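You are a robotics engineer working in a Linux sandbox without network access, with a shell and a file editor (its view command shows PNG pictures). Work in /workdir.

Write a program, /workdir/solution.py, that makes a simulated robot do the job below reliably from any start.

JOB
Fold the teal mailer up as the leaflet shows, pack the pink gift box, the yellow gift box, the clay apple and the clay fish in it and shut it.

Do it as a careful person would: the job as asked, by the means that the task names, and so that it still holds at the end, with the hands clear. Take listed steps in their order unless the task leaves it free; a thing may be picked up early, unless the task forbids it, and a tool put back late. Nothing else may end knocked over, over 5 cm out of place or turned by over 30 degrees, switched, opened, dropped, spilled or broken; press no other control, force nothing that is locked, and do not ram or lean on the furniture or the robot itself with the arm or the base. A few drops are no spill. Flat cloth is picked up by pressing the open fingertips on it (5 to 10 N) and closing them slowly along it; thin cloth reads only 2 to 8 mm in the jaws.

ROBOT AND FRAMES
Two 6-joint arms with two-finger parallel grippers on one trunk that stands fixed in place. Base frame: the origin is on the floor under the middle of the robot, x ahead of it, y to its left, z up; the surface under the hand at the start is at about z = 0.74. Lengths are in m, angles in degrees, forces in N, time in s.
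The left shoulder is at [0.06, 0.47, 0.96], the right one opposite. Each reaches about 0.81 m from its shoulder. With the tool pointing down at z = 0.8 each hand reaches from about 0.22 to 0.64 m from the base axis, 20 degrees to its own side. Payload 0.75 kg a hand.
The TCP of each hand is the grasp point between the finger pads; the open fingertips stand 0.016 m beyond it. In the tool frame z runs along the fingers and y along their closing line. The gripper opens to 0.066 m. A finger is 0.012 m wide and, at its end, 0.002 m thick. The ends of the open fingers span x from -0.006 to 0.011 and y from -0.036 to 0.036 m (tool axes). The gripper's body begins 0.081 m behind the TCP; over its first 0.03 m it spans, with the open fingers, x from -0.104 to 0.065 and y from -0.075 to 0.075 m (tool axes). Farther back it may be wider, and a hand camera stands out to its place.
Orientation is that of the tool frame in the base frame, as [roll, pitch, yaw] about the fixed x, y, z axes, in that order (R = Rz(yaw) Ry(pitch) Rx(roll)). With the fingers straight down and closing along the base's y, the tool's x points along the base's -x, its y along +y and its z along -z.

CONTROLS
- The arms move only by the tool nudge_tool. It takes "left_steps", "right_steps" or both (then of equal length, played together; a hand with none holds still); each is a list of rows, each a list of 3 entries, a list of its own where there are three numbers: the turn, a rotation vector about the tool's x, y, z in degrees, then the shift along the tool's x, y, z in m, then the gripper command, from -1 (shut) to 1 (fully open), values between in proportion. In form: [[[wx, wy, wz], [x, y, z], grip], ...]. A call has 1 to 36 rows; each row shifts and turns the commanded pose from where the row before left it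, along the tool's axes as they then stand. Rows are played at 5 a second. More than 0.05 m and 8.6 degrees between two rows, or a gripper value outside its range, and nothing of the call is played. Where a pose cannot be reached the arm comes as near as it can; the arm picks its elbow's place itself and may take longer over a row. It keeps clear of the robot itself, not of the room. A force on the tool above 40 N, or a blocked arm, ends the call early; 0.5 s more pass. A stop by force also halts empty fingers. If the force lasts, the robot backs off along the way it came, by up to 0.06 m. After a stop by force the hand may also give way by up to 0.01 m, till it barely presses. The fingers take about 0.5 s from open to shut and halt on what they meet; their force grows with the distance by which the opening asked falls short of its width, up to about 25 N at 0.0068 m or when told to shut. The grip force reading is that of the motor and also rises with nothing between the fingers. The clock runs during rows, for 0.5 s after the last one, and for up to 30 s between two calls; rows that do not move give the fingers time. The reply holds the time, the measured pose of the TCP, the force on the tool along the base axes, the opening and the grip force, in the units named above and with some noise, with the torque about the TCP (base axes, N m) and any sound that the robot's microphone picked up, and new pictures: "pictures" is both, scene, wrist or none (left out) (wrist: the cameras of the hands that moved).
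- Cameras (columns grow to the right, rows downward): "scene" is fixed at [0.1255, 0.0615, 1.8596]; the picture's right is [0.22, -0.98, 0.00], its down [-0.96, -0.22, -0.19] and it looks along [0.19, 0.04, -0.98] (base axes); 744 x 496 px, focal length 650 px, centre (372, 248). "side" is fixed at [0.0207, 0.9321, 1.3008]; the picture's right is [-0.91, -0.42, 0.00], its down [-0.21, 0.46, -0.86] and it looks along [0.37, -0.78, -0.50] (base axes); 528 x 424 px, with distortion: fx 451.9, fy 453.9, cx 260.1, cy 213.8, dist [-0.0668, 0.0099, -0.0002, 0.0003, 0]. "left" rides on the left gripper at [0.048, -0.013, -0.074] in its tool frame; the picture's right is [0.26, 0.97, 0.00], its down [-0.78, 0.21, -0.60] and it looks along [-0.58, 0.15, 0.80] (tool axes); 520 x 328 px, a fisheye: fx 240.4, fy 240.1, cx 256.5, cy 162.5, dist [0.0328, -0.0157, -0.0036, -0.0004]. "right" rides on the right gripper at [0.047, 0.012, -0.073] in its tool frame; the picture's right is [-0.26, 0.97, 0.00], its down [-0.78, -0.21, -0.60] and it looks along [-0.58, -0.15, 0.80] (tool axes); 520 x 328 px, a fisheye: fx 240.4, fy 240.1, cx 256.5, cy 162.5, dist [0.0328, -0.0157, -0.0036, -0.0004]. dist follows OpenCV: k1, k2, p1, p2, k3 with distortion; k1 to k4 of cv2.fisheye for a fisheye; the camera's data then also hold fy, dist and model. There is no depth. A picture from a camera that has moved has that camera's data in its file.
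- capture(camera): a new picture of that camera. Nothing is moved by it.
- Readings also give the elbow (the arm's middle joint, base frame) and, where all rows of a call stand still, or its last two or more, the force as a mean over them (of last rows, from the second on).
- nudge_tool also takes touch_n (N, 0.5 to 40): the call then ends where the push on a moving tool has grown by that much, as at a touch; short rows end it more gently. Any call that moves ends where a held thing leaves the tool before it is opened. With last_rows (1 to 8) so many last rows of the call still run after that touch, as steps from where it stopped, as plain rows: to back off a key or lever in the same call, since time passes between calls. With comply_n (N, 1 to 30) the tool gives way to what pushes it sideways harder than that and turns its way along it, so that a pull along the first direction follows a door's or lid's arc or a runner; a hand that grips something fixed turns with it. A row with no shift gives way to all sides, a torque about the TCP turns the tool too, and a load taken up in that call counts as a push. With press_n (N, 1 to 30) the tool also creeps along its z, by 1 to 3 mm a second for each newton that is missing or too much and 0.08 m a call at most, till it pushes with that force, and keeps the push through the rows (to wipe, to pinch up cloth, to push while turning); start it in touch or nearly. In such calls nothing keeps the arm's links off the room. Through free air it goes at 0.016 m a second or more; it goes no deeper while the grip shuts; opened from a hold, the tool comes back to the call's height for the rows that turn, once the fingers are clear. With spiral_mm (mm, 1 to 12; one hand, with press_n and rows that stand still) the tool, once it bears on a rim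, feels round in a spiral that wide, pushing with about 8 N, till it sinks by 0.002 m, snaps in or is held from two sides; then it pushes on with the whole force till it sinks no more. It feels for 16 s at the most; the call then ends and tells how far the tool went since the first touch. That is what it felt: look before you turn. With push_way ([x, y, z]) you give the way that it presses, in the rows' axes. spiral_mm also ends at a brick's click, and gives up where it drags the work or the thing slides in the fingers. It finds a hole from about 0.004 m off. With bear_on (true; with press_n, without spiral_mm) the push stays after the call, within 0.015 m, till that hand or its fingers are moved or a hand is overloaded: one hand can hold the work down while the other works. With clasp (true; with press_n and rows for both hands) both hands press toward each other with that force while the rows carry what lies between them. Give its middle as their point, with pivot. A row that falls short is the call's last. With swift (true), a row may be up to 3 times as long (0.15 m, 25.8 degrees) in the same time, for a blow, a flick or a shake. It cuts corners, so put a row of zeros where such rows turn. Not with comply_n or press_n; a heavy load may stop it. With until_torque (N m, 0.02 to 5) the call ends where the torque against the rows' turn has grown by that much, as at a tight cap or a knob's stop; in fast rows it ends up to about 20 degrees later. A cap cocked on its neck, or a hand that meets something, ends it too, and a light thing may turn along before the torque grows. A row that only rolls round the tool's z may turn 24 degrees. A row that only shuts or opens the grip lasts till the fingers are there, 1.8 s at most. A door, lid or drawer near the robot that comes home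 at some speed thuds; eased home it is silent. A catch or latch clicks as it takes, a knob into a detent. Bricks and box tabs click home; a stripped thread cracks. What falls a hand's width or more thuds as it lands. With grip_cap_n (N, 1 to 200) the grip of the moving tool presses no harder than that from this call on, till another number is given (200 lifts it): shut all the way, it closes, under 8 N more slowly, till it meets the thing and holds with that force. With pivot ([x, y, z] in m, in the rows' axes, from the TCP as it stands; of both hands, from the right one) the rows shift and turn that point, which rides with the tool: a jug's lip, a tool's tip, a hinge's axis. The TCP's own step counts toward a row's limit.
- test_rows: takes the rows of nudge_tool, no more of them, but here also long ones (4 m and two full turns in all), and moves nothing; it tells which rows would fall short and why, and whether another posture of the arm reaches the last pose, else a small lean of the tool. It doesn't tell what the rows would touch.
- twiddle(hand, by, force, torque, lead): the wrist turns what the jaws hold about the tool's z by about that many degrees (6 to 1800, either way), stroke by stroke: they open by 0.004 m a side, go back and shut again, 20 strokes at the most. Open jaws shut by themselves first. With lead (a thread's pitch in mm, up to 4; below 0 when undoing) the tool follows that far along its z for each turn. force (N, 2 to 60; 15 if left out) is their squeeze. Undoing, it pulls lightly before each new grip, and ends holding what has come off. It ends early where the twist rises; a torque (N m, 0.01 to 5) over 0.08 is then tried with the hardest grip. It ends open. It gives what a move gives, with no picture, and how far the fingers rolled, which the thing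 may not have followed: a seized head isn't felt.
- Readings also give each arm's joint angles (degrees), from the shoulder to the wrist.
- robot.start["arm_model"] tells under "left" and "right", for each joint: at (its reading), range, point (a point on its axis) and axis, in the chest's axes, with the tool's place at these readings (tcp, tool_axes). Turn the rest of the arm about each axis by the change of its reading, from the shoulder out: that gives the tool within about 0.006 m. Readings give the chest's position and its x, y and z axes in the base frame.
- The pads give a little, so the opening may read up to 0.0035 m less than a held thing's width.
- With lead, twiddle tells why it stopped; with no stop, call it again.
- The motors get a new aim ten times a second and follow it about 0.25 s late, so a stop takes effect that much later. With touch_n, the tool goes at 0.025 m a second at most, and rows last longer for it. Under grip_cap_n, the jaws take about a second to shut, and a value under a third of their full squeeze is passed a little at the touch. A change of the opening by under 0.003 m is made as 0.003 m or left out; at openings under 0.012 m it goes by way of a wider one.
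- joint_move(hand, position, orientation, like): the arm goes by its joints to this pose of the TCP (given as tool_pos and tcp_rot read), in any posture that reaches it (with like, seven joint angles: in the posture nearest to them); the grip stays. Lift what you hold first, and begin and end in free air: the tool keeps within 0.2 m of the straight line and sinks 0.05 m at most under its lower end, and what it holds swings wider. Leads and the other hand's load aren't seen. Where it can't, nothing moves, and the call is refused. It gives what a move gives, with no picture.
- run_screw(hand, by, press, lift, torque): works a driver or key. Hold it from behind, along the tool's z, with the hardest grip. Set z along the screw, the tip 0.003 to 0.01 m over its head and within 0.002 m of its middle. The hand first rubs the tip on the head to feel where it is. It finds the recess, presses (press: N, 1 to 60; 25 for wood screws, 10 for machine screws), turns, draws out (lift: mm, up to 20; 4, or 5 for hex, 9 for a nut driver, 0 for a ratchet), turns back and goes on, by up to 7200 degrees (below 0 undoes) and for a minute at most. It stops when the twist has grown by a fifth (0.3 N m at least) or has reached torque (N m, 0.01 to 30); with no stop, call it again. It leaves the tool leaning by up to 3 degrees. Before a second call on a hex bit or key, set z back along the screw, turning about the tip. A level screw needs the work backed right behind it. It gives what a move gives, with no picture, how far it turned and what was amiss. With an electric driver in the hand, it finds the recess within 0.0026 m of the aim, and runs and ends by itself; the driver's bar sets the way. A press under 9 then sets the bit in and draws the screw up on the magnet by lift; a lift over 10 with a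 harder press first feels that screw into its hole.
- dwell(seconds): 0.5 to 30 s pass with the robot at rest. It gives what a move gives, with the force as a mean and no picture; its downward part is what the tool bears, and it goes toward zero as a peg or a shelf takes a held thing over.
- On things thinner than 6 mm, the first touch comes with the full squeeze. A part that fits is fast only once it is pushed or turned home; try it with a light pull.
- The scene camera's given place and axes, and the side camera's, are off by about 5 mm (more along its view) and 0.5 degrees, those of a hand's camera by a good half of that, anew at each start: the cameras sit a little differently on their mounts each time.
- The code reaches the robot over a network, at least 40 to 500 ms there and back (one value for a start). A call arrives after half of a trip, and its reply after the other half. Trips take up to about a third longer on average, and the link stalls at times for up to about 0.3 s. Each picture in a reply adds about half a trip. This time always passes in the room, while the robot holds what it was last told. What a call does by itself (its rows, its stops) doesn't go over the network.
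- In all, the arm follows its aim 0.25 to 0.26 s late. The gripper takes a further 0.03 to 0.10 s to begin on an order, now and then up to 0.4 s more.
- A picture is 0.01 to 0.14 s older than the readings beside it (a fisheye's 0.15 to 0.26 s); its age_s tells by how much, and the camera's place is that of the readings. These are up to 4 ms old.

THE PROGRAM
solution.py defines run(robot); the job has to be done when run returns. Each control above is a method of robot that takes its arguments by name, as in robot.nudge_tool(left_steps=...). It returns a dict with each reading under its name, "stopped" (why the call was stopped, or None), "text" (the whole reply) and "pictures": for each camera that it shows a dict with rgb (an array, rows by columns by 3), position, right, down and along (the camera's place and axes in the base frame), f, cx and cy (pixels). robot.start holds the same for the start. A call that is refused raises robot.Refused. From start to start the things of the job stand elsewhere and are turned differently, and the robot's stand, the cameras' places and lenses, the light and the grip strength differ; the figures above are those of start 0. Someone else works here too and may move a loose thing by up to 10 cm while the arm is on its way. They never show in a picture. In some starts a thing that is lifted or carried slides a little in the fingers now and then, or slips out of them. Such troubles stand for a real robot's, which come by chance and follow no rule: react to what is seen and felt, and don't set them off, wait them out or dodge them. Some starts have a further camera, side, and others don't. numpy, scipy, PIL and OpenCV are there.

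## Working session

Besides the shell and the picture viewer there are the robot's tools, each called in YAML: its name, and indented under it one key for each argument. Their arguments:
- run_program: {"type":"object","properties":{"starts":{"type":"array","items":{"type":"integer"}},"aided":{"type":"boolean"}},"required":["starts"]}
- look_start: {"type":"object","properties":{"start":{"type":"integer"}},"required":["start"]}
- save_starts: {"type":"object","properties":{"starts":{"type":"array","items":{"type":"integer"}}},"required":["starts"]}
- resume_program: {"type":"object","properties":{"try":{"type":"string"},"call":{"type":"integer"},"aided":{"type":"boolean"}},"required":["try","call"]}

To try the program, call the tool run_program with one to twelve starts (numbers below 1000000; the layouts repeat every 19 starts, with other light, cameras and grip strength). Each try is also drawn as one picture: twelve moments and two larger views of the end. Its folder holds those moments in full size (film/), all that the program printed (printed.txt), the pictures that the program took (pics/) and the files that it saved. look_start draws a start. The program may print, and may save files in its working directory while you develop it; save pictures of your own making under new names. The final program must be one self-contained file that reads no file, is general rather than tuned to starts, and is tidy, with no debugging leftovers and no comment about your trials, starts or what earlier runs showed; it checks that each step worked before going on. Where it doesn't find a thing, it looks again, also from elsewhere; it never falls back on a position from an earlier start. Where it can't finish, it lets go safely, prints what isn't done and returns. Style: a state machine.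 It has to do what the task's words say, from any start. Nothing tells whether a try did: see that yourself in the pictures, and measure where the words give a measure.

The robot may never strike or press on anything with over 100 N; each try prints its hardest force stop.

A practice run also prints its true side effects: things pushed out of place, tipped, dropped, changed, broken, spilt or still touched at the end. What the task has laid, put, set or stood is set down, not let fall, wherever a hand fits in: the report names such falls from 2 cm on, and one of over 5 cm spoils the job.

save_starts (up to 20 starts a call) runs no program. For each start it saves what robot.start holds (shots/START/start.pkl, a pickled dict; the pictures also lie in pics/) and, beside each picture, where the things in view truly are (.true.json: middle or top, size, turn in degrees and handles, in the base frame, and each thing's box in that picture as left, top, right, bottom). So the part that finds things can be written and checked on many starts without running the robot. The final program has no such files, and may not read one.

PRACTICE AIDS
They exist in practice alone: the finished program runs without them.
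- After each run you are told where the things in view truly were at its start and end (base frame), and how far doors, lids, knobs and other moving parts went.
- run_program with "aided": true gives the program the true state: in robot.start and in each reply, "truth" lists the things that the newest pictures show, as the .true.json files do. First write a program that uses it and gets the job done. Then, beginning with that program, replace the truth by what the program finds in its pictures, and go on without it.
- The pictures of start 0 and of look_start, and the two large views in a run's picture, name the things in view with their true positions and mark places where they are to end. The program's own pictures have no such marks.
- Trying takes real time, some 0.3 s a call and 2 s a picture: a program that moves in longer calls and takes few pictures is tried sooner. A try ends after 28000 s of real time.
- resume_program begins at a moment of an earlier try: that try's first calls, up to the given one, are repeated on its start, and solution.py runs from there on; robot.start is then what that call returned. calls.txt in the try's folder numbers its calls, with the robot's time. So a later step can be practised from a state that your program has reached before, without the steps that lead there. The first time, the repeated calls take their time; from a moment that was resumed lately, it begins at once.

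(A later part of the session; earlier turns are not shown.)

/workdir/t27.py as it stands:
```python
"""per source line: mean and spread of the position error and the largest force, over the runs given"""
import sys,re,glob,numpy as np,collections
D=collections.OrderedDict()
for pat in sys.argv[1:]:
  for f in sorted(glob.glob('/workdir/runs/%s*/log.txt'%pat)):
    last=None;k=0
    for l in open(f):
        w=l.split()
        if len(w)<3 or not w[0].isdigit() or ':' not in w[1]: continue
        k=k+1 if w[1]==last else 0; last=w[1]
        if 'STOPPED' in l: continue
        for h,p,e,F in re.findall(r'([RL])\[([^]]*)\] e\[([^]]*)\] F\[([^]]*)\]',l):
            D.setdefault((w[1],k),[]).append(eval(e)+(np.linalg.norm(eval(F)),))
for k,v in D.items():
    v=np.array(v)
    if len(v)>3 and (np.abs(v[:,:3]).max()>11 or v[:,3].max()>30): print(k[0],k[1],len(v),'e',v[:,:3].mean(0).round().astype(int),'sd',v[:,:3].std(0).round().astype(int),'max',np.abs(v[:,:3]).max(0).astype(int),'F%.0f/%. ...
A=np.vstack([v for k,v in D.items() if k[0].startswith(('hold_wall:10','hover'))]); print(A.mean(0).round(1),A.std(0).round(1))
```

run_program:
  starts: [5,9,11,12,14,15,16,17,18]
  aided: true

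```text
start 5: the program ran to its end; ended at 1468 s after 580 calls; force stops 0; side effects: none; picture: runs/084_start5/film.png
truly, at the start (base frame, m): teal mailer middle [0.337, 0.062, 0.741], turned -95.0 degrees; pink gift box middle [0.441, -0.215, 0.749], turned 115.0 degrees; teal mailer inside top [0.341, 0.062, 0.743], turned -95.0 degrees; yellow gift box middle [0.326, -0.275, 0.749], turned -135.0 degrees; clay apple middle [0.236, 0.359, 0.749], turned 95.0 degrees; clay fish middle [0.346, 0.36, 0.75], turned -124.0 degrees; teal mailer right wall top middle [0.323, -0.093, 0.741], turned to 0.0 degrees (shut 90.0, open 0.0); teal mailer right inner wall middle [0.321, -0.125, 0.741], turned to 0.0 degrees (shut 90.0, open 0.0); teal mailer right outer wall middle [0.326, -0.06, 0.741], turned to -0.0 degrees (shut 90.0, open 0.0); teal mailer right back ear middle [0.414, -0.061, 0.741], turned to 0.0 degrees (shut 90.0, open 0.0); teal mailer right front ear middle [0.24, -0.046, 0.741], turned to -0.0 degrees (shut 90.0, open 0.0); teal mailer right lid wing middle [0.504, -0.056, 0.741], turned to 0.0 degrees (shut 90.0, open 0.0); teal mailer back wall middle [0.425, 0.055, 0.741], turned to -0.0 degrees (shut 90.0, open 0.0); teal mailer front wall middle [0.249, 0.07, 0.741], turned to 0.0 degrees (shut 90.0, open 0.0); teal mailer left inner wall middle [0.353, 0.25, 0.741], turned to 0.0 degrees (shut 90.0, open 0.0); teal mailer left wall top middle [0.35, 0.218, 0.741], turned to 0.0 degrees (shut 90.0, open 0.0)
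truly, at the end (base frame, m): teal mailer middle [0.412, 0.002, 0.741], turned -83.0 degrees; pink gift box middle [0.446, -0.027, 0.752], turned 7.0 degrees; teal mailer inside top [0.416, 0.002, 0.743], turned -83.0 degrees; yellow gift box middle [0.4, -0.024, 0.752], turned 6.0 degrees; clay apple middle [0.444, 0.041, 0.752], turned -54.0 degrees; clay fish middle [0.395, 0.039, 0.753], turned 92.0 degrees; teal mailer left wall top middle [0.401, 0.091, 0.801], turned to 84.3 degrees (shut 90.0, open 0.0); teal mailer right wall top middle [0.423, -0.088, 0.8], turned to 90.7 degrees (shut 90.0, open 0.0); teal mailer left outer wall middle [0.401, 0.095, 0.771], turned to 89.6 degrees (shut 90.0, open 0.0); teal mailer left front ear middle [0.368, 0.087, 0.77], turned to 89.5 degrees (shut 90.0, open 0.0); teal mailer left inner wall middle [0.402, 0.088, 0.772], turned to 95.0 degrees (shut 90.0, open 0.0); teal mailer right front ear middle [0.39, -0.092, 0.77], turned to 89.5 degrees (shut 90.0, open 0.0); teal mailer left lid wing middle [0.403, 0.078, 0.777], turned to 103.2 degrees (shut 90.0, open 0.0); teal mailer left back ear middle [0.433, 0.095, 0.769], turned to 89.5 degrees (shut 90.0, open 0.0); teal mailer right outer wall middle [0.423, -0.091, 0.771], turned to 89.5 degrees (shut 90.0, open 0.0); teal mailer right inner wall middle [0.422, -0.084, 0.771], turned to 88.6 degrees (shut 90.0, open 0.0)
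truly, parts that move: teal mailer right wall top turns from 90 (shut) to 0 (open) degrees: 0 at the start, 0 to 110.7 on the way, 90.7 at the end; teal mailer right inner wall turns from 90 (shut) to 0 (open) degrees: 0 at the start, 0 to 108.6 on the way, 88.6 at the end; teal mailer right outer wall turns from 90 (shut) to 0 (open) degrees: -0 at the start, -0 to 89.9 on the way, 89.5 at the end; teal mailer right back ear turns from 90 (shut) to 0 (open) degrees: 0 at the start, -1.2 to 153.1 on the way, 89.5 at the end; teal mailer right front ear turns from 90 (shut) to 0 (open) degrees: -0 at the start, -0.1 to 144 on the way, 89.5 at the end; teal mailer right lid wing turns from 90 (shut) to 0 (open) degrees: 0 at the start, -13.7 to 172 on the way, 102.8 at the end; teal mailer back wall turns from 90 (shut) to 0 (open) degrees: -0 at the start, -0.3 to 91.3 on the way, 90.8 at the end; teal mailer front wall turns from 90 (shut) to 0 (open) degrees: 0 at the start, 0 to 131.2 on the way, 89.4 at the end

start 9: the program ran to its end; ended at 1526 s after 577 calls; force stops 0; side effects: none; picture: runs/084_start9/film.png
truly, at the start (base frame, m): teal mailer middle [0.38, -0.007, 0.741], turned 170.0 degrees; pink gift box middle [0.381, -0.416, 0.749], turned -94.0 degrees; teal mailer inside top [0.38, -0.011, 0.743], turned 170.0 degrees; yellow gift box middle [0.562, -0.183, 0.749], turned -11.0 degrees; clay apple middle [0.405, 0.289, 0.749], turned -147.0 degrees; clay fish middle [0.532, 0.198, 0.75], turned -173.0 degrees; teal mailer right front ear middle [0.281, 0.098, 0.741], turned to -0.0 degrees (shut 90.0, open 0.0); teal mailer lid middle [0.35, -0.18, 0.741], turned to -0.0 degrees (shut 90.0, open 0.0); teal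 mailer front wall middle [0.395, 0.079, 0.741], turned to 0.0 degrees (shut 90.0, open 0.0); teal mailer left lid wing middle [0.452, -0.199, 0.741], turned to 0.0 degrees (shut 90.0, open 0.0); teal mailer back wall middle [0.365, -0.095, 0.741], turned to -0.0 degrees (shut 90.0, open 0.0); teal mailer tuck flap middle [0.336, -0.262, 0.741], turned to -0.0 degrees (shut 90.0, open 0.0); teal mailer right outer wall middle [0.259, 0.013, 0.741], turned to -0.0 degrees (shut 90.0, open 0.0); teal mailer left back ear middle [0.48, -0.113, 0.741], turned to 0.0 degrees (shut 90.0, open 0.0); teal mailer right lid wing middle [0.248, -0.164, 0.741], turned to 0.0 degrees (shut 90.0, open 0.0); teal mailer right wall top middle [0.227, 0.019, 0.741], turned to -0.0 degrees (shut 90.0, open 0.0)
truly, at the end (base frame, m): teal mailer middle [0.41, -0.008, 0.741], turned -82.0 degrees; pink gift box middle [0.449, -0.037, 0.752], turned 9.0 degrees; teal mailer inside top [0.414, -0.007, 0.743], turned -82.0 degrees; yellow gift box middle [0.399, -0.036, 0.752], turned 6.0 degrees; clay apple middle [0.436, 0.033, 0.752], turned 60.0 degrees; clay fish middle [0.387, 0.028, 0.753], turned 96.0 degrees; teal mailer left wall top middle [0.397, 0.081, 0.801], turned to 87.5 degrees (shut 90.0, open 0.0); teal mailer right wall top middle [0.423, -0.097, 0.801], turned to 87.6 degrees (shut 90.0, open 0.0); teal mailer left outer wall middle [0.397, 0.085, 0.771], turned to 89.5 degrees (shut 90.0, open 0.0); teal mailer right front ear middle [0.39, -0.102, 0.77], turned to 89.5 degrees (shut 90.0, open 0.0); teal mailer left inner wall middle [0.398, 0.078, 0.772], turned to 91.8 degrees (shut 90.0, open 0.0); teal mailer left front ear middle [0.364, 0.077, 0.77],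 turned to 89.5 degrees (shut 90.0, open 0.0); teal mailer left back ear middle [0.429, 0.086, 0.769], turned to 89.5 degrees (shut 90.0, open 0.0); teal mailer left lid wing middle [0.399, 0.068, 0.777], turned to 103.3 degrees (shut 90.0, open 0.0); teal mailer right outer wall middle [0.423, -0.1, 0.771], turned to 89.5 degrees (shut 90.0, open 0.0); teal mailer right inner wall middle [0.422, -0.093, 0.772], turned to 91.7 degrees (shut 90.0, open 0.0)
truly, parts that move: teal mailer right front ear turns from 90 (shut) to 0 (open) degrees: -0 at the start, -1.3 to 145.9 on the way, 89.5 at the end; teal mailer lid turns from 90 (shut) to 0 (open) degrees: -0 at the start, -23.1 to 91.3 on the way, 91.3 at the end; teal mailer front wall turns from 90 (shut) to 0 (open) degrees: 0 at the start, 0 to 134.8 on the way, 89.3 at the end; teal mailer left lid wing turns from 90 (shut) to 0 (open) degrees: 0 at the start, -3.6 to 172 on the way, 103.3 at the end; teal mailer back wall turns from 90 (shut) to 0 (open) degrees: -0 at the start, -0.3 to 91.3 on the way, 91.1 at the end; teal mailer tuck flap turns from 90 (shut) to 0 (open) degrees: -0 at the start, -0.5 to 115.7 on the way, 88.3 at the end; teal mailer right outer wall turns from 90 (shut) to 0 (open) degrees: -0 at the start, -0 to 90 on the way, 89.5 at the end; teal mailer left back ear turns from 90 (shut) to 0 (open) degrees: 0 at the start, -6.1 to 152.8 on the way, 89.5 at the end

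start 11: the program ran to its end; ended at 1427 s after 573 calls; force stops 0; side effects: none; picture: runs/084_start11/film.png
truly, at the start (base frame, m): teal mailer middle [0.336, 0.018, 0.741], turned -90.0 degrees; pink gift box middle [0.486, -0.183, 0.749], turned -158.0 degrees; teal mailer inside top [0.34, 0.018, 0.743], turned -90.0 degrees; yellow gift box middle [0.285, -0.314, 0.749], turned -114.0 degrees; clay apple middle [0.384, 0.279, 0.749], turned 60.0 degrees; clay fish middle [0.42, 0.376, 0.75], turned 0.0 degrees; teal mailer right back ear middle [0.424, -0.098, 0.741], turned to 0.0 degrees (shut 90.0, open 0.0); teal mailer right outer wall middle [0.337, -0.105, 0.741], turned to -0.0 degrees (shut 90.0, open 0.0); teal mailer right wall top middle [0.337, -0.138, 0.741], turned to 0.0 degrees (shut 90.0, open 0.0); teal mailer right inner wall middle [0.337, -0.17, 0.741], turned to 0.0 degrees (shut 90.0, open 0.0); teal mailer right lid wing middle [0.513, -0.085, 0.741], turned to 0.0 degrees (shut 90.0, open 0.0); teal mailer back wall middle [0.425, 0.018, 0.741], turned to -0.0 degrees (shut 90.0, open 0.0); teal mailer right front ear middle [0.249, -0.098, 0.741], turned to -0.0 degrees (shut 90.0, open 0.0); teal mailer lid middle [0.511, 0.019, 0.741], turned to -0.0 degrees (shut 90.0, open 0.0); teal mailer front wall middle [0.248, 0.018, 0.741], turned to 0.0 degrees (shut 90.0, open 0.0); teal mailer tuck flap middle [0.595, 0.019, 0.741], turned to -0.0 degrees (shut 90.0, open 0.0)
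truly, at the end (base frame, m): teal mailer middle [0.403, 0.001, 0.741], turned -81.0 degrees; pink gift box middle [0.436, -0.022, 0.752], turned -171.0 degrees; teal mailer inside top [0.407, 0.002, 0.743], turned -81.0 degrees; yellow gift box middle [0.387, -0.026, 0.752], turned 9.0 degrees; clay apple middle [0.431, 0.043, 0.752], turned -79.0 degrees; clay fish middle [0.378, 0.036, 0.753], turned -80.0 degrees; teal mailer left wall top middle [0.389, 0.09, 0.801], turned to 87.0 degrees (shut 90.0, open 0.0); teal mailer right wall top middle [0.418, -0.088, 0.801], turned to 88.1 degrees (shut 90.0, open 0.0); teal mailer left outer wall middle [0.388, 0.094, 0.771], turned to 89.5 degrees (shut 90.0, open 0.0); teal mailer right front ear middle [0.385, -0.093, 0.77], turned to 89.5 degrees (shut 90.0, open 0.0); teal mailer left inner wall middle [0.389, 0.087, 0.772], turned to 92.3 degrees (shut 90.0, open 0.0); teal mailer left back ear middle [0.421, 0.095, 0.769], turned to 89.5 degrees (shut 90.0, open 0.0); teal mailer left front ear middle [0.356, 0.085, 0.77], turned to 89.5 degrees (shut 90.0, open 0.0); teal mailer right outer wall middle [0.419, -0.091, 0.771], turned to 89.5 degrees (shut 90.0, open 0.0); teal mailer left lid wing middle [0.391, 0.077, 0.777], turned to 103.2 degrees (shut 90.0, open 0.0); teal mailer right inner wall middle [0.417, -0.084, 0.772], turned to 91.2 degrees (shut 90.0, open 0.0)
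truly, parts that move: teal mailer right back ear turns from 90 (shut) to 0 (open) degrees: 0 at the start, -1.2 to 145.9 on the way, 89.5 at the end; teal mailer right outer wall turns from 90 (shut) to 0 (open) degrees: -0 at the start, -0 to 89.9 on the way, 89.5 at the end; teal mailer right wall top turns from 90 (shut) to 0 (open) degrees: 0 at the start, 0 to 113.2 on the way, 88.1 at the end; teal mailer right inner wall turns from 90 (shut) to 0 (open) degrees: 0 at the start, 0 to 109.1 on the way, 91.2 at the end; teal mailer right lid wing turns from 90 (shut) to 0 (open) degrees: 0 at the start, -16.2 to 172 on the way, 102.3 at the end; teal mailer back wall turns from 90 (shut) to 0 (open) degrees: -0 at the start, -0.4 to 91.3 on the way, 91.1 at the end; teal mailer right front ear turns from 90 (shut) to 0 (open) degrees: -0 at the start, -0.3 to 146.8 on the way, 89.5 at the end; teal mailer lid turns from 90 (shut) to 0 (open) degrees: -0 at the start, -24.4 to 91.2 on the way, 91.2 at the end

start 12: the program ran to its end; ended at 1591 s after 575 calls; force stops 0; side effects: none; picture: runs/084_start12/film.png
truly, at the start (base frame, m): teal mailer middle [0.372, 0.114, 0.741], turned -65.0 degrees; pink gift box middle [0.324, -0.205, 0.749], turned 35.0 degrees; teal mailer inside top [0.376, 0.116, 0.743], turned -65.0 degrees; yellow gift box middle [0.521, -0.113, 0.749], turned -40.0 degrees; clay apple middle [0.339, 0.405, 0.749], turned 70.0 degrees; clay fish middle [0.538, 0.432, 0.75], turned 118.0 degrees; teal mailer right front ear middle [0.343, -0.028, 0.741], turned to -0.0 degrees (shut 90.0, open 0.0); teal mailer right outer wall middle [0.425, 0.003, 0.741], turned to -0.0 degrees (shut 90.0, open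 0.0); teal mailer right wall top middle [0.439, -0.027, 0.741], turned to 0.0 degrees (shut 90.0, open 0.0); teal mailer right inner wall middle [0.453, -0.056, 0.741], turned to 0.0 degrees (shut 90.0, open 0.0); teal mailer left back ear middle [0.401, 0.257, 0.741], turned to 0.0 degrees (shut 90.0, open 0.0); teal mailer left wall top middle [0.305, 0.255, 0.741], turned to 0.0 degrees (shut 90.0, open 0.0); teal mailer left inner wall middle [0.292, 0.284, 0.741], turned to 0.0 degrees (shut 90.0, open 0.0); teal mailer left outer wall middle [0.32, 0.225, 0.741], turned to -0.0 degrees (shut 90.0, open 0.0); teal mailer front wall middle [0.293, 0.077, 0.741], turned to 0.0 degrees (shut 90.0, open 0.0); teal mailer left lid wing middle [0.487, 0.284, 0.741], turned to 0.0 degrees (shut 90.0, open 0.0)
truly, at the end (base frame, m): teal mailer middle [0.398, -0.001, 0.741], turned -78.0 degrees; pink gift box middle [0.435, -0.026, 0.752], turned -168.0 degrees; teal mailer inside top [0.402, -0.001, 0.743], turned -78.0 degrees; yellow gift box middle [0.386, -0.03, 0.752], turned 9.0 degrees; clay apple middle [0.422, 0.041, 0.752], turned -93.0 degrees; clay fish middle [0.376, 0.033, 0.753], turned -80.0 degrees; teal mailer left wall top middle [0.38, 0.087, 0.8], turned to 91.0 degrees (shut 90.0, open 0.0); teal mailer right wall top middle [0.417, -0.09, 0.801], turned to 86.5 degrees (shut 90.0, open 0.0); teal mailer left outer wall middle [0.38, 0.09, 0.771], turned to 89.5 degrees (shut 90.0, open 0.0); teal mailer right front ear middle [0.384, -0.096, 0.77], turned to 89.5 degrees (shut 90.0, open 0.0); teal mailer left back ear middle [0.412, 0.093, 0.769], turned to 89.5 degrees (shut 90.0, open 0.0); teal mailer left inner wall middle [0.381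, 0.083, 0.771], turned to 88.3 degrees (shut 90.0, open 0.0); teal mailer left front ear middle [0.348, 0.08, 0.77], turned to 89.5 degrees (shut 90.0, open 0.0); teal mailer left lid wing middle [0.383, 0.074, 0.777], turned to 103.2 degrees (shut 90.0, open 0.0); teal mailer right outer wall middle [0.417, -0.093, 0.771], turned to 89.5 degrees (shut 90.0, open 0.0); teal mailer right inner wall middle [0.416, -0.086, 0.772], turned to 92.8 degrees (shut 90.0, open 0.0)
truly, parts that move: teal mailer right front ear turns from 90 (shut) to 0 (open) degrees: -0 at the start, -0.1 to 144.3 on the way, 89.5 at the end; teal mailer right outer wall turns from 90 (shut) to 0 (open) degrees: -0 at the start, -0 to 89.9 on the way, 89.5 at the end; teal mailer right wall top turns from 90 (shut) to 0 (open) degrees: 0 at the start, 0 to 111.3 on the way, 86.5 at the end; teal mailer right inner wall turns from 90 (shut) to 0 (open) degrees: 0 at the start, 0 to 106.7 on the way, 92.8 at the end; teal mailer left back ear turns from 90 (shut) to 0 (open) degrees: 0 at the start, -5 to 151.8 on the way, 89.5 at the end; teal mailer left wall top turns from 90 (shut) to 0 (open) degrees: 0 at the start, 0 to 91.8 on the way, 91 at the end; teal mailer left inner wall turns from 90 (shut) to 0 (open) degrees: 0 at the start, 0 to 110.5 on the way, 88.3 at the end; teal mailer left outer wall turns from 90 (shut) to 0 (open) degrees: -0 at the start, -0 to 90.4 on the way, 89.5 at the end

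start 14: the program ran to its end; ended at 1521 s after 560 calls; force stops 0; side effects: none; picture: runs/084_start14/film.png
truly, at the start (base frame, m): teal mailer middle [0.339, 0.064, 0.741], turned -83.0 degrees; pink gift box middle [0.525, -0.199, 0.749], turned 72.0 degrees; teal mailer inside top [0.343, 0.064, 0.743], turned -83.0 degrees; yellow gift box middle [0.371, -0.387, 0.749], turned -4.0 degrees; clay apple middle [0.308, 0.327, 0.749], turned -77.0 degrees; clay fish middle [0.536, 0.374, 0.75], turned 1.0 degrees; teal mailer left back ear middle [0.413, 0.189, 0.741], turned to 0.0 degrees (shut 90.0, open 0.0); teal mailer left inner wall middle [0.318, 0.251, 0.741], turned to 0.0 degrees (shut 90.0, open 0.0); teal mailer left wall top middle [0.321, 0.219, 0.741], turned to 0.0 degrees (shut 90.0, open 0.0); teal mailer left outer wall middle [0.325, 0.186, 0.741], turned to -0.0 degrees (shut 90.0, open 0.0); teal mailer left lid wing middle [0.503, 0.187, 0.741], turned to 0.0 degrees (shut 90.0, open 0.0); teal mailer right front ear middle [0.266, -0.062, 0.741], turned to -0.0 degrees (shut 90.0, open 0.0); teal mailer right outer wall middle [0.353, -0.059, 0.741], turned to -0.0 degrees (shut 90.0, open 0.0); teal mailer right wall top middle [0.357, -0.091, 0.741], turned to 0.0 degrees (shut 90.0, open 0.0); teal mailer back wall middle [0.427, 0.074, 0.741], turned to -0.0 degrees (shut 90.0, open 0.0); teal mailer right inner wall middle [0.36, -0.123, 0.741], turned to 0.0 degrees (shut 90.0, open 0.0)
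truly, at the end (base frame, m): teal mailer middle [0.412, 0.003, 0.741], turned -83.0 degrees; pink gift box middle [0.446, -0.026, 0.752], turned 7.0 degrees; teal mailer inside top [0.416, 0.003, 0.743], turned -83.0 degrees; yellow gift box middle [0.398, -0.024, 0.752], turned -174.0 degrees; clay apple middle [0.443, 0.041, 0.752], turned 138.0 degrees; clay fish middle [0.397, 0.04, 0.753], turned -87.0 degrees; teal mailer left wall top middle [0.402, 0.092, 0.801], turned to 85.7 degrees (shut 90.0, open 0.0); teal mailer right wall top middle [0.422, -0.087, 0.801], turned to 87.7 degrees (shut 90.0, open 0.0); teal mailer left outer wall middle [0.401, 0.096, 0.771], turned to 89.5 degrees (shut 90.0, open 0.0); teal mailer right front ear middle [0.389, -0.091, 0.77], turned to 89.5 degrees (shut 90.0, open 0.0); teal mailer left front ear middle [0.369, 0.088, 0.77], turned to 89.5 degrees (shut 90.0, open 0.0); teal mailer left inner wall middle [0.402, 0.089, 0.772], turned to 93.5 degrees (shut 90.0, open 0.0); teal mailer right outer wall middle [0.423, -0.09, 0.771], turned to 89.5 degrees (shut 90.0, open 0.0); teal mailer left lid wing middle [0.403, 0.079, 0.777], turned to 103.2 degrees (shut 90.0, open 0.0); teal mailer left back ear middle [0.434, 0.096, 0.769], turned to 89.5 degrees (shut 90.0, open 0.0); teal mailer right inner wall middle [0.422, -0.083, 0.772], turned to 91.6 degrees (shut 90.0, open 0.0)
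truly, parts that move: teal mailer left back ear turns from 90 (shut) to 0 (open) degrees: 0 at the start, -6.6 to 151.4 on the way, 89.5 at the end; teal mailer left inner wall turns from 90 (shut) to 0 (open) degrees: 0 at the start, 0 to 109.3 on the way, 93.5 at the end; teal mailer left wall top turns from 90 (shut) to 0 (open) degrees: 0 at the start, 0 to 100.4 on the way, 85.7 at the end; teal mailer left outer wall turns from 90 (shut) to 0 (open) degrees: -0 at the start, -0 to 90 on the way, 89.5 at the end; teal mailer left lid wing turns from 90 (shut) to 0 (open) degrees: 0 at the start, -6.5 to 172 on the way, 103.2 at the end; teal mailer right front ear turns from 90 (shut) to 0 (open) degrees: -0 at the start, -11 to 142.9 on the way, 89.5 at the end; teal mailer right outer wall turns from 90 (shut) to 0 (open) degrees: -0 at the start, -0 to 89.9 on the way, 89.5 at the end; teal mailer right wall top turns from 90 (shut) to 0 (open) degrees: 0 at the start, 0 to 112 on the way, 87.7 at the end

start 15: the program ran to its end; ended at 1424 s after 551 calls; force stops 0; side effects: none; picture: runs/084_start15/film.png
truly, at the start (base frame, m): teal mailer middle [0.324, 0.02, 0.741], turned -108.0 degrees; pink gift box middle [0.319, -0.263, 0.749], turned -15.0 degrees; teal mailer inside top [0.328, 0.019, 0.743], turned -108.0 degrees; yellow gift box middle [0.422, -0.23, 0.749], turned -157.0 degrees; clay apple middle [0.462, 0.417, 0.749], turned 20.0 degrees; clay fish middle [0.333, 0.384, 0.75], turned 164.0 degrees; teal mailer right back ear middle [0.372, -0.117, 0.741], turned to 0.0 degrees (shut 90.0, open 0.0); teal mailer right lid wing middle [0.461, -0.132, 0.741], turned to 0.0 degrees (shut 90.0, open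 0.0); teal mailer left inner wall middle [0.38, 0.199, 0.741], turned to 0.0 degrees (shut 90.0, open 0.0); teal mailer left wall top middle [0.371, 0.169, 0.741], turned to 0.0 degrees (shut 90.0, open 0.0); teal mailer left outer wall middle [0.361, 0.137, 0.741], turned to -0.0 degrees (shut 90.0, open 0.0); teal mailer back wall middle [0.408, -0.007, 0.741], turned to -0.0 degrees (shut 90.0, open 0.0); teal mailer right outer wall middle [0.287, -0.097, 0.741], turned to -0.0 degrees (shut 90.0, open 0.0); teal mailer right wall top middle [0.277, -0.129, 0.741], turned to 0.0 degrees (shut 90.0, open 0.0); teal mailer lid middle [0.491, -0.033, 0.741], turned to -0.0 degrees (shut 90.0, open 0.0); teal mailer left back ear middle [0.442, 0.104, 0.741], turned to 0.0 degrees (shut 90.0, open 0.0)
truly, at the end (base frame, m): teal mailer middle [0.405, -0.001, 0.741], turned -79.0 degrees; pink gift box middle [0.437, -0.029, 0.752], turned 10.0 degrees; teal mailer inside top [0.408, -0.001, 0.743], turned -79.0 degrees; yellow gift box middle [0.393, -0.031, 0.752], turned 13.0 degrees; clay apple middle [0.43, 0.039, 0.752], turned -20.0 degrees; clay fish middle [0.38, 0.034, 0.753], turned 97.0 degrees; teal mailer left wall top middle [0.388, 0.087, 0.8], turned to 93.6 degrees (shut 90.0, open 0.0); teal mailer right wall top middle [0.421, -0.09, 0.8], turned to 90.7 degrees (shut 90.0, open 0.0); teal mailer left outer wall middle [0.387, 0.09, 0.771], turned to 89.5 degrees (shut 90.0, open 0.0); teal mailer left inner wall middle [0.389, 0.083, 0.771], turned to 85.7 degrees (shut 90.0, open 0.0); teal mailer left back ear middle [0.42, 0.093, 0.769], turned to 89.5 degrees (shut 90.0, open 0.0); teal mailer left front ear middle [0.355, 0.081, 0.77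], turned to 89.5 degrees (shut 90.0, open 0.0); teal mailer left lid wing middle [0.391, 0.074, 0.777], turned to 103.2 degrees (shut 90.0, open 0.0); teal mailer right outer wall middle [0.422, -0.093, 0.771], turned to 89.5 degrees (shut 90.0, open 0.0); teal mailer right inner wall middle [0.42, -0.086, 0.771], turned to 88.6 degrees (shut 90.0, open 0.0); teal mailer right lid wing middle [0.419, -0.077, 0.777], turned to 102.8 degrees (shut 90.0, open 0.0)
truly, parts that move: teal mailer right back ear turns from 90 (shut) to 0 (open) degrees: 0 at the start, -1.2 to 148.5 on the way, 89.5 at the end; teal mailer right lid wing turns from 90 (shut) to 0 (open) degrees: 0 at the start, -17.4 to 172 on the way, 102.8 at the end; teal mailer left inner wall turns from 90 (shut) to 0 (open) degrees: 0 at the start, 0 to 111.3 on the way, 85.7 at the end; teal mailer left wall top turns from 90 (shut) to 0 (open) degrees: 0 at the start, 0 to 99.6 on the way, 93.6 at the end; teal mailer left outer wall turns from 90 (shut) to 0 (open) degrees: -0 at the start, -0 to 90.4 on the way, 89.5 at the end; teal mailer back wall turns from 90 (shut) to 0 (open) degrees: -0 at the start, -0.4 to 91.3 on the way, 90.8 at the end; teal mailer right outer wall turns from 90 (shut) to 0 (open) degrees: -0 at the start, -0 to 89.9 on the way, 89.5 at the end; teal mailer right wall top turns from 90 (shut) to 0 (open) degrees: 0 at the start, 0 to 113.5 on the way, 90.7 at the end

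start 16: the program ran to its end; ended at 1366 s after 553 calls; force stops 0; side effects: none; picture: runs/084_start16/film.png
truly, at the start (base frame, m): teal mailer middle [0.371, 0.041, 0.741], turned -53.0 degrees; pink gift box middle [0.325, -0.202, 0.749], turned -48.0 degrees; teal mailer inside top [0.375, 0.043, 0.743], turned -53.0 degrees; yellow gift box middle [0.449, -0.263, 0.749], turned 71.0 degrees; clay apple middle [0.441, 0.424, 0.749], turned -122.0 degrees; clay fish middle [0.401, 0.333, 0.75], turned -168.0 degrees; teal mailer right front ear middle [0.371, -0.104, 0.741], turned to -0.0 degrees (shut 90.0, open 0.0); teal mailer front wall middle [0.301, -0.012, 0.741], turned to 0.0 degrees (shut 90.0, open 0.0); teal mailer right outer wall middle [0.445, -0.057, 0.741], turned to -0.0 degrees (shut 90.0, open 0.0); teal mailer right wall top middle [0.465, -0.084, 0.741], turned to 0.0 degrees (shut 90.0, open 0.0); teal mailer left back ear middle [0.371, 0.186, 0.741], turned to 0.0 degrees (shut 90.0, open 0.0); teal mailer right inner wall middle [0.484, -0.109, 0.741], turned to 0.0 degrees (shut 90.0, open 0.0); teal mailer left wall top middle [0.278, 0.166, 0.741], turned to 0.0 degrees (shut 90.0, open 0.0); teal mailer left outer wall middle [0.297, 0.139, 0.741], turned to -0.0 degrees (shut 90.0, open 0.0); teal mailer left lid wing middle [0.45, 0.23, 0.741], turned to 0.0 degrees (shut 90.0, open 0.0); teal mailer left inner wall middle [0.258, 0.191, 0.741], turned to 0.0 degrees (shut 90.0, open 0.0)
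truly, at the end (base frame, m): teal mailer middle [0.387, -0.002, 0.741], turned -79.0 degrees; pink gift box middle [0.42, -0.029, 0.752], turned 11.0 degrees; teal mailer inside top [0.39, -0.001, 0.743], turned -79.0 degrees; yellow gift box middle [0.375, -0.035, 0.752], turned -169.0 degrees; clay apple middle [0.411, 0.039, 0.752], turned 162.0 degrees; clay fish middle [0.364, 0.031, 0.753], turned 95.0 degrees; teal mailer left wall top middle [0.369, 0.087, 0.801], turned to 86.5 degrees (shut 90.0, open 0.0); teal mailer right wall top middle [0.404, -0.09, 0.801], turned to 87.1 degrees (shut 90.0, open 0.0); teal mailer left outer wall middle [0.368, 0.09, 0.771], turned to 89.5 degrees (shut 90.0, open 0.0); teal mailer right front ear middle [0.372, -0.097, 0.77], turned to 89.5 degrees (shut 90.0, open 0.0); teal mailer left back ear middle [0.401, 0.093, 0.769], turned to 89.5 degrees (shut 90.0, open 0.0); teal mailer left inner wall middle [0.37, 0.083, 0.772], turned to 92.8 degrees (shut 90.0, open 0.0); teal mailer right outer wall middle [0.405, -0.094, 0.771], turned to 89.5 degrees (shut 90.0, open 0.0); teal mailer left lid wing middle [0.372, 0.074, 0.777], turned to 103.2 degrees (shut 90.0, open 0.0); teal mailer left front ear middle [0.336, 0.08, 0.77], turned to 89.5 degrees (shut 90.0, open 0.0); teal mailer right inner wall middle [0.403, -0.087, 0.772], turned to 92.2 degrees (shut 90.0, open 0.0)
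truly, parts that move: teal mailer right front ear turns from 90 (shut) to 0 (open) degrees: -0 at the start, -6.4 to 145.7 on the way, 89.5 at the end; teal mailer front wall turns from 90 (shut) to 0 (open) degrees: 0 at the start, 0 to 137.8 on the way, 89.4 at the end; teal mailer right outer wall turns from 90 (shut) to 0 (open) degrees: -0 at the start, -0 to 90.4 on the way, 89.5 at the end; teal mailer right wall top turns from 90 (shut) to 0 (open) degrees: 0 at the start, 0 to 113.7 on the way, 87.1 at the end; teal mailer left back ear turns from 90 (shut) to 0 (open) degrees: 0 at the start, -7.4 to 150.4 on the way, 89.5 at the end; teal mailer right inner wall turns from 90 (shut) to 0 (open) degrees: 0 at the start, 0 to 109.7 on the way, 92.2 at the end; teal mailer left wall top turns from 90 (shut) to 0 (open) degrees: 0 at the start, 0 to 104.4 on the way, 86.5 at the end; teal mailer left outer wall turns from 90 (shut) to 0 (open) degrees: -0 at the start, -0.1 to 90.4 on the way, 89.5 at the end

start 17: the program ran to its end; ended at 1531 s after 587 calls; force stops 0; side effects: none; picture: runs/084_start17/film.png
truly, at the start (base frame, m): teal mailer middle [0.34, 0.082, 0.741], turned -110.0 degrees; pink gift box middle [0.295, -0.238, 0.749], turned 57.0 degrees; teal mailer inside top [0.344, 0.08, 0.743], turned -110.0 degrees; yellow gift box middle [0.418, -0.233, 0.749], turned -142.0 degrees; clay apple middle [0.287, 0.298, 0.749], turned 106.0 degrees; clay fish middle [0.47, 0.326, 0.75], turned -51.0 degrees; teal mailer left front ear middle [0.299, 0.221, 0.741], turned to -0.0 degrees (shut 90.0, open 0.0); teal mailer front wall middle [0.257, 0.113, 0.741], turned to 0.0 degrees (shut 90.0, open 0.0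); teal mailer left outer wall middle [0.383, 0.197, 0.741], turned to -0.0 degrees (shut 90.0, open 0.0); teal mailer left wall top middle [0.394, 0.228, 0.741], turned to 0.0 degrees (shut 90.0, open 0.0); teal mailer left inner wall middle [0.406, 0.258, 0.741], turned to 0.0 degrees (shut 90.0, open 0.0); teal mailer left back ear middle [0.462, 0.16, 0.741], turned to 0.0 degrees (shut 90.0, open 0.0); teal mailer back wall middle [0.423, 0.051, 0.741], turned to -0.0 degrees (shut 90.0, open 0.0); teal mailer right wall top middle [0.286, -0.064, 0.741], turned to 0.0 degrees (shut 90.0, open 0.0); teal mailer right inner wall middle [0.274, -0.095, 0.741], turned to 0.0 degrees (shut 90.0, open 0.0); teal mailer right outer wall middle [0.297, -0.033, 0.741], turned to -0.0 degrees (shut 90.0, open 0.0)
truly, at the end (base frame, m): teal mailer middle [0.398, 0.007, 0.741], turned -79.0 degrees; pink gift box middle [0.434, -0.019, 0.752], turned -168.0 degrees; teal mailer inside top [0.402, 0.007, 0.743], turned -79.0 degrees; yellow gift box middle [0.39, -0.027, 0.752], turned 11.0 degrees; clay apple middle [0.423, 0.048, 0.752], turned 169.0 degrees; clay fish middle [0.374, 0.041, 0.753], turned -81.0 degrees; teal mailer left wall top middle [0.381, 0.095, 0.801], turned to 88.7 degrees (shut 90.0, open 0.0); teal mailer left outer wall middle [0.381, 0.098, 0.771], turned to 89.5 degrees (shut 90.0, open 0.0); teal mailer left inner wall middle [0.382, 0.091, 0.772], turned to 90.6 degrees (shut 90.0, open 0.0); teal mailer left back ear middle [0.413, 0.101, 0.769], turned to 89.5 degrees (shut 90.0, open 0.0); teal mailer right wall top middle [0.415, -0.082, 0.801], turned to 89.7 degrees (shut 90.0, open 0.0); teal mailer left front ear middle [0.349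, 0.089, 0.77], turned to 89.5 degrees (shut 90.0, open 0.0); teal mailer left lid wing middle [0.384, 0.082, 0.777], turned to 103.2 degrees (shut 90.0, open 0.0); teal mailer right front ear middle [0.382, -0.088, 0.77], turned to 89.5 degrees (shut 90.0, open 0.0); teal mailer right outer wall middle [0.415, -0.085, 0.771], turned to 89.5 degrees (shut 90.0, open 0.0); teal mailer right inner wall middle [0.414, -0.078, 0.772], turned to 89.6 degrees (shut 90.0, open 0.0)
truly, parts that move: teal mailer left front ear turns from 90 (shut) to 0 (open) degrees: -0 at the start, -0 to 143.3 on the way, 89.5 at the end; teal mailer front wall turns from 90 (shut) to 0 (open) degrees: 0 at the start, 0 to 124.7 on the way, 89.3 at the end; teal mailer left outer wall turns from 90 (shut) to 0 (open) degrees: -0 at the start, -0 to 90.4 on the way, 89.5 at the end; teal mailer left wall top turns from 90 (shut) to 0 (open) degrees: 0 at the start, 0 to 94.3 on the way, 88.7 at the end; teal mailer left inner wall turns from 90 (shut) to 0 (open) degrees: 0 at the start, 0 to 110.2 on the way, 90.6 at the end; teal mailer left back ear turns from 90 (shut) to 0 (open) degrees: 0 at the start, -7.1 to 151.1 on the way, 89.5 at the end; teal mailer back wall turns from 90 (shut) to 0 (open) degrees: -0 at the start, -0.4 to 91.3 on the way, 91 at the end; teal mailer right wall top turns from 90 (shut) to 0 (open) degrees: 0 at the start, 0 to 113.2 on the way, 89.7 at the end

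start 18: the program ran to its end; ended at 1525 s after 578 calls; force stops 0; side effects: none; picture: runs/084_start18/film.png
truly, at the start (base frame, m): teal mailer middle [0.274, -0.018, 0.741], turned -84.0 degrees; pink gift box middle [0.345, -0.35, 0.749], turned -4.0 degrees; teal mailer inside top [0.278, -0.018, 0.743], turned -84.0 degrees; yellow gift box middle [0.246, -0.304, 0.749], turned 23.0 degrees; clay apple middle [0.337, 0.325, 0.749], turned 31.0 degrees; clay fish middle [0.405, 0.235, 0.75], turned 6.0 degrees; teal mailer right back ear middle [0.373, -0.124, 0.741], turned to 0.0 degrees (shut 90.0, open 0.0); teal mailer right inner wall middle [0.293, -0.205, 0.741], turned to 0.0 degrees (shut 90.0, open 0.0); teal mailer right wall top middle [0.29, -0.173, 0.741], turned to 0.0 degrees (shut 90.0, open 0.0); teal mailer right outer wall middle [0.287, -0.141, 0.741], turned to -0.0 degrees (shut 90.0, open 0.0); teal mailer right lid wing middle [0.46, -0.103, 0.741], turned to 0.0 degrees (shut 90.0, open 0.0); teal mailer left back ear middle [0.348, 0.106, 0.741], turned to 0.0 degrees (shut 90.0, open 0.0); teal mailer left wall top middle [0.257, 0.137, 0.741], turned to 0.0 degrees (shut 90.0, open 0.0); teal mailer left outer wall middle [0.261, 0.104, 0.741], turned to -0.0 degrees (shut 90.0, open 0.0); teal mailer left inner wall middle [0.254, 0.169, 0.741], turned to 0.0 degrees (shut 90.0, open 0.0); teal mailer left lid wing middle [0.438, 0.104, 0.741], turned to 0.0 degrees (shut 90.0, open 0.0)
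truly, at the end (base frame, m): teal mailer middle [0.409, -0.002, 0.741], turned -79.0 degrees; pink gift box middle [0.443, -0.029, 0.752], turned -169.0 degrees; teal mailer inside top [0.413, -0.001, 0.743], turned -79.0 degrees; yellow gift box middle [0.399, -0.034, 0.752], turned 12.0 degrees; clay apple middle [0.433, 0.04, 0.752], turned -110.0 degrees; clay fish middle [0.384, 0.03, 0.753], turned -80.0 degrees; teal mailer left wall top middle [0.393, 0.087, 0.801], turned to 86.5 degrees (shut 90.0, open 0.0); teal mailer right wall top middle [0.426, -0.09, 0.801], turned to 85.6 degrees (shut 90.0, open 0.0); teal mailer left outer wall middle [0.392, 0.09, 0.771], turned to 89.5 degrees (shut 90.0, open 0.0); teal mailer left inner wall middle [0.394, 0.083, 0.772], turned to 92.8 degrees (shut 90.0, open 0.0); teal mailer right front ear middle [0.393, -0.096, 0.77], turned to 89.5 degrees (shut 90.0, open 0.0); teal mailer left back ear middle [0.425, 0.093, 0.769], turned to 89.5 degrees (shut 90.0, open 0.0); teal mailer left front ear middle [0.36, 0.081, 0.77], turned to 89.5 degrees (shut 90.0, open 0.0); teal mailer left lid wing middle [0.395, 0.074, 0.777], turned to 103.1 degrees (shut 90.0, open 0.0); teal mailer right outer wall middle [0.427, -0.094, 0.771], turned to 89.5 degrees (shut 90.0, open 0.0); teal mailer right inner wall middle [0.425, -0.087, 0.772], turned to 93.7 degrees (shut 90.0, open 0.0)
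truly, parts that move: teal mailer right back ear turns from 90 (shut) to 0 (open) degrees: 0 at the start, -1.2 to 157.9 on the way, 89.5 at the end; teal mailer right inner wall turns from 90 (shut) to 0 (open) degrees: 0 at the start, 0 to 109.9 on the way, 93.7 at the end; teal mailer right wall top turns from 90 (shut) to 0 (open) degrees: 0 at the start, 0 to 111.4 on the way, 85.6 at the end; teal mailer right outer wall turns from 90 (shut) to 0 (open) degrees: -0 at the start, -0 to 90 on the way, 89.5 at the end; teal mailer right lid wing turns from 90 (shut) to 0 (open) degrees: 0 at the start, -17.6 to 172 on the way, 102.7 at the end; teal mailer left back ear turns from 90 (shut) to 0 (open) degrees: 0 at the start, -5.3 to 148.8 on the way, 89.5 at the end; teal mailer left wall top turns from 90 (shut) to 0 (open) degrees: 0 at the start, 0 to 101.2 on the way, 86.5 at the end; teal mailer left outer wall turns from 90 (shut) to 0 (open) degrees: -0 at the start, -0.1 to 90.4 on the way, 89.5 at the end
```

```bash
cd /workdir; ./sm 084 | sed -E 's/[0-9]+://g' | cut -c1-700; python3 t27.py 084
```

```text
# 084_start11
survey find_things park yellow park apple park pink slide crease_lid crease_front lift_lid slide raise_front raise_back fold_ears 1 fold_ears -1 bend_side -1 fold_side -1 open_lid -1 bend_side 1 fold_side 1 pack pink pack apple pack yellow pack fish PRINT pack was interrupted: stopped in row 7 left hand: the held thing left the tool find_things pack fish fold_flaps 1 fold_flaps -1 tuck_in 1 None 
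573 LOOK press_home:129 402 -1 -81.1 K=92 F=90 lw=104 L=88 rw=105 T=88 mis0.00 
 TRUE M[403, 1, 741] y-81 t0 li=92 lt=87 lw=103 rw=102 t=1427
# 084_start12
survey find_things park pink park yellow slide slide crease_lid crease_lid crease_front lift_lid slide raise_front raise_back fold_ears 1 fold_ears -1 bend_side -1 fold_side -1 open_lid -1 bend_side 1 fold_side 1 pack pink pack apple pack yellow pack fish fold_flaps 1 fold_flaps -1 tuck_in 1 None 
575 LOOK press_home:129 407 -2 -78.6 K=91 F=90 lw=108 L=86 rw=106 T=87 mis0.00 
 TRUE M[398, -1, 741] y-78 t0 lw=103 ri=93 rt=86 rw=103 t=1589
# 084_start14
survey find_things park apple PRINT park was interrupted: stopped in row 7 left hand: the held thing left the tool find_things park apple park pink slide crease_lid crease_front lift_lid slide raise_front raise_back fold_ears 1 fold_ears -1 bend_side -1 fold_side -1 open_lid -1 bend_side 1 fold_side 1 pack pink pack apple pack yellow pack fish fold_flaps 1 fold_flaps -1 tuck_in 1 None 
560 LOOK press_home:129 411 -0 -83.8 K=91 F=90 lw=105 L=88 rw=104 T=88 mis0.00 
 TRUE M[412, 3, 741] y-83 t0 li=94 lt=86 lw=103 ri=92 rw=103 t=1520
# 084_start15
survey find_things park pink park yellow slide slide crease_lid crease_front lift_lid slide raise_front raise_back fold_ears 1 fold_ears -1 bend_side -1 fold_side -1 open_lid -1 bend_side 1 fold_side 1 pack pink pack apple pack yellow pack fish fold_flaps 1 fold_flaps -1 tuck_in 1 None 
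551 LOOK press_home:129 408 -0 -79.6 K=91 F=90 lw=110 L=86 rw=105 T=88 mis0.00 
 TRUE M[405, -1, 741] y-79 t0 li=86 lt=94 lw=103 rw=103 t=1423
# 084_start16
survey find_things park fish park yellow park pink slide crease_lid crease_front lift_lid slide raise_front raise_back fold_ears 1 fold_ears -1 bend_side -1 fold_side -1 open_lid -1 bend_side 1 fold_side 1 pack pink pack apple pack yellow pack fish fold_flaps 1 fold_flaps -1 tuck_in 1 None 
553 LOOK press_home:129 390 -1 -78.6 K=91 F=90 lw=105 L=87 rw=107 T=87 mis0.00 
 TRUE M[387, -2, 741] y-79 t0 li=93 lt=86 lw=103 ri=92 rt=87 rw=102 t=1366
# 084_start17
survey find_things park fish park apple park pink park yellow slide crease_lid crease_front lift_lid slide raise_front raise_back fold_ears 1 fold_ears -1 bend_side -1 fold_side -1 open_lid -1 bend_side 1 fold_side 1 pack pink pack apple pack yellow pack fish fold_flaps 1 fold_flaps -1 tuck_in 1 None 
587 LOOK press_home:129 402 8 -79.0 K=91 F=90 lw=104 L=86 rw=106 T=88 mis0.01 
 TRUE M[398, 7, 741] y-79 t0 lw=103 rw=103 t=1530
# 084_start18
survey find_things park pink park apple park yellow park fish slide crease_lid crease_front lift_lid slide raise_front raise_back fold_ears 1 fold_ears -1 bend_side -1 fold_side -1 open_lid -1 bend_side 1 fold_side 1 pack pink pack apple pack yellow pack fish fold_flaps 1 fold_flaps -1 tuck_in 1 None 
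578 LOOK press_home:129 408 -2 -79.5 K=91 F=90 lw=104 L=86 rw=106 T=88 mis0.00 
 TRUE M[409, -2, 741] y-79 t0 li=93 lt=86 lw=103 ri=94 rt=86 rw=103 t=1524
# 084_start5
survey find_things park fish park apple park yellow park pink slide crease_lid crease_front lift_lid slide raise_front raise_back fold_ears 1 fold_ears -1 bend_side -1 fold_side -1 open_lid -1 bend_side 1 fold_side 1 pack pink pack apple pack yellow pack fish fold_flaps 1 fold_flaps -1 tuck_in 1 None 
580 LOOK press_home:129 414 -3 -83.0 K=91 F=90 lw=104 L=88 rw=105 T=88 mis0.00 
 TRUE M[412, 2, 741] y-83 t0 li=95 lt=84 lw=103 rw=103 t=1467
# 084_start9
survey find_things park apple park fish park yellow slide slide slide crease_lid crease_front lift_lid slide raise_front raise_back fold_ears 1 fold_ears -1 bend_side -1 fold_side -1 open_lid -1 bend_side 1 fold_side 1 pack pink pack apple pack yellow pack fish fold_flaps 1 fold_flaps -1 tuck_in 1 None 
577 LOOK press_home:129 406 -2 -81.6 K=92 F=90 lw=106 L=88 rw=107 T=87 mis0.00 
 TRUE M[410, -8, 741] y-82 t0 li=92 lw=103 ri=92 rw=103 t=1524
slide_blan:196 0 44 e [5 0 2] sd [8 7 1] max [25 15  4] F10/18
crease_lid:142 0 10 e [-3 -8 -7] sd [9 6 2] max [20 20 11] F6/8
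crease_fro:157 0 9 e [ 9  4 -4] sd [1 1 1] max [12  6  6] F6/11
raise_fron:194 0 9 e [ -4 -10   3] sd [2 4 1] max [ 7 16  5] F19/26
bend_side:270 0 18 e [ 4 -4  5] sd [4 2 6] max [12  8 13] F14/20
[ 0.  -0.2 -0.9  5.4] [1.7 1.6 1.6 6.1]
```

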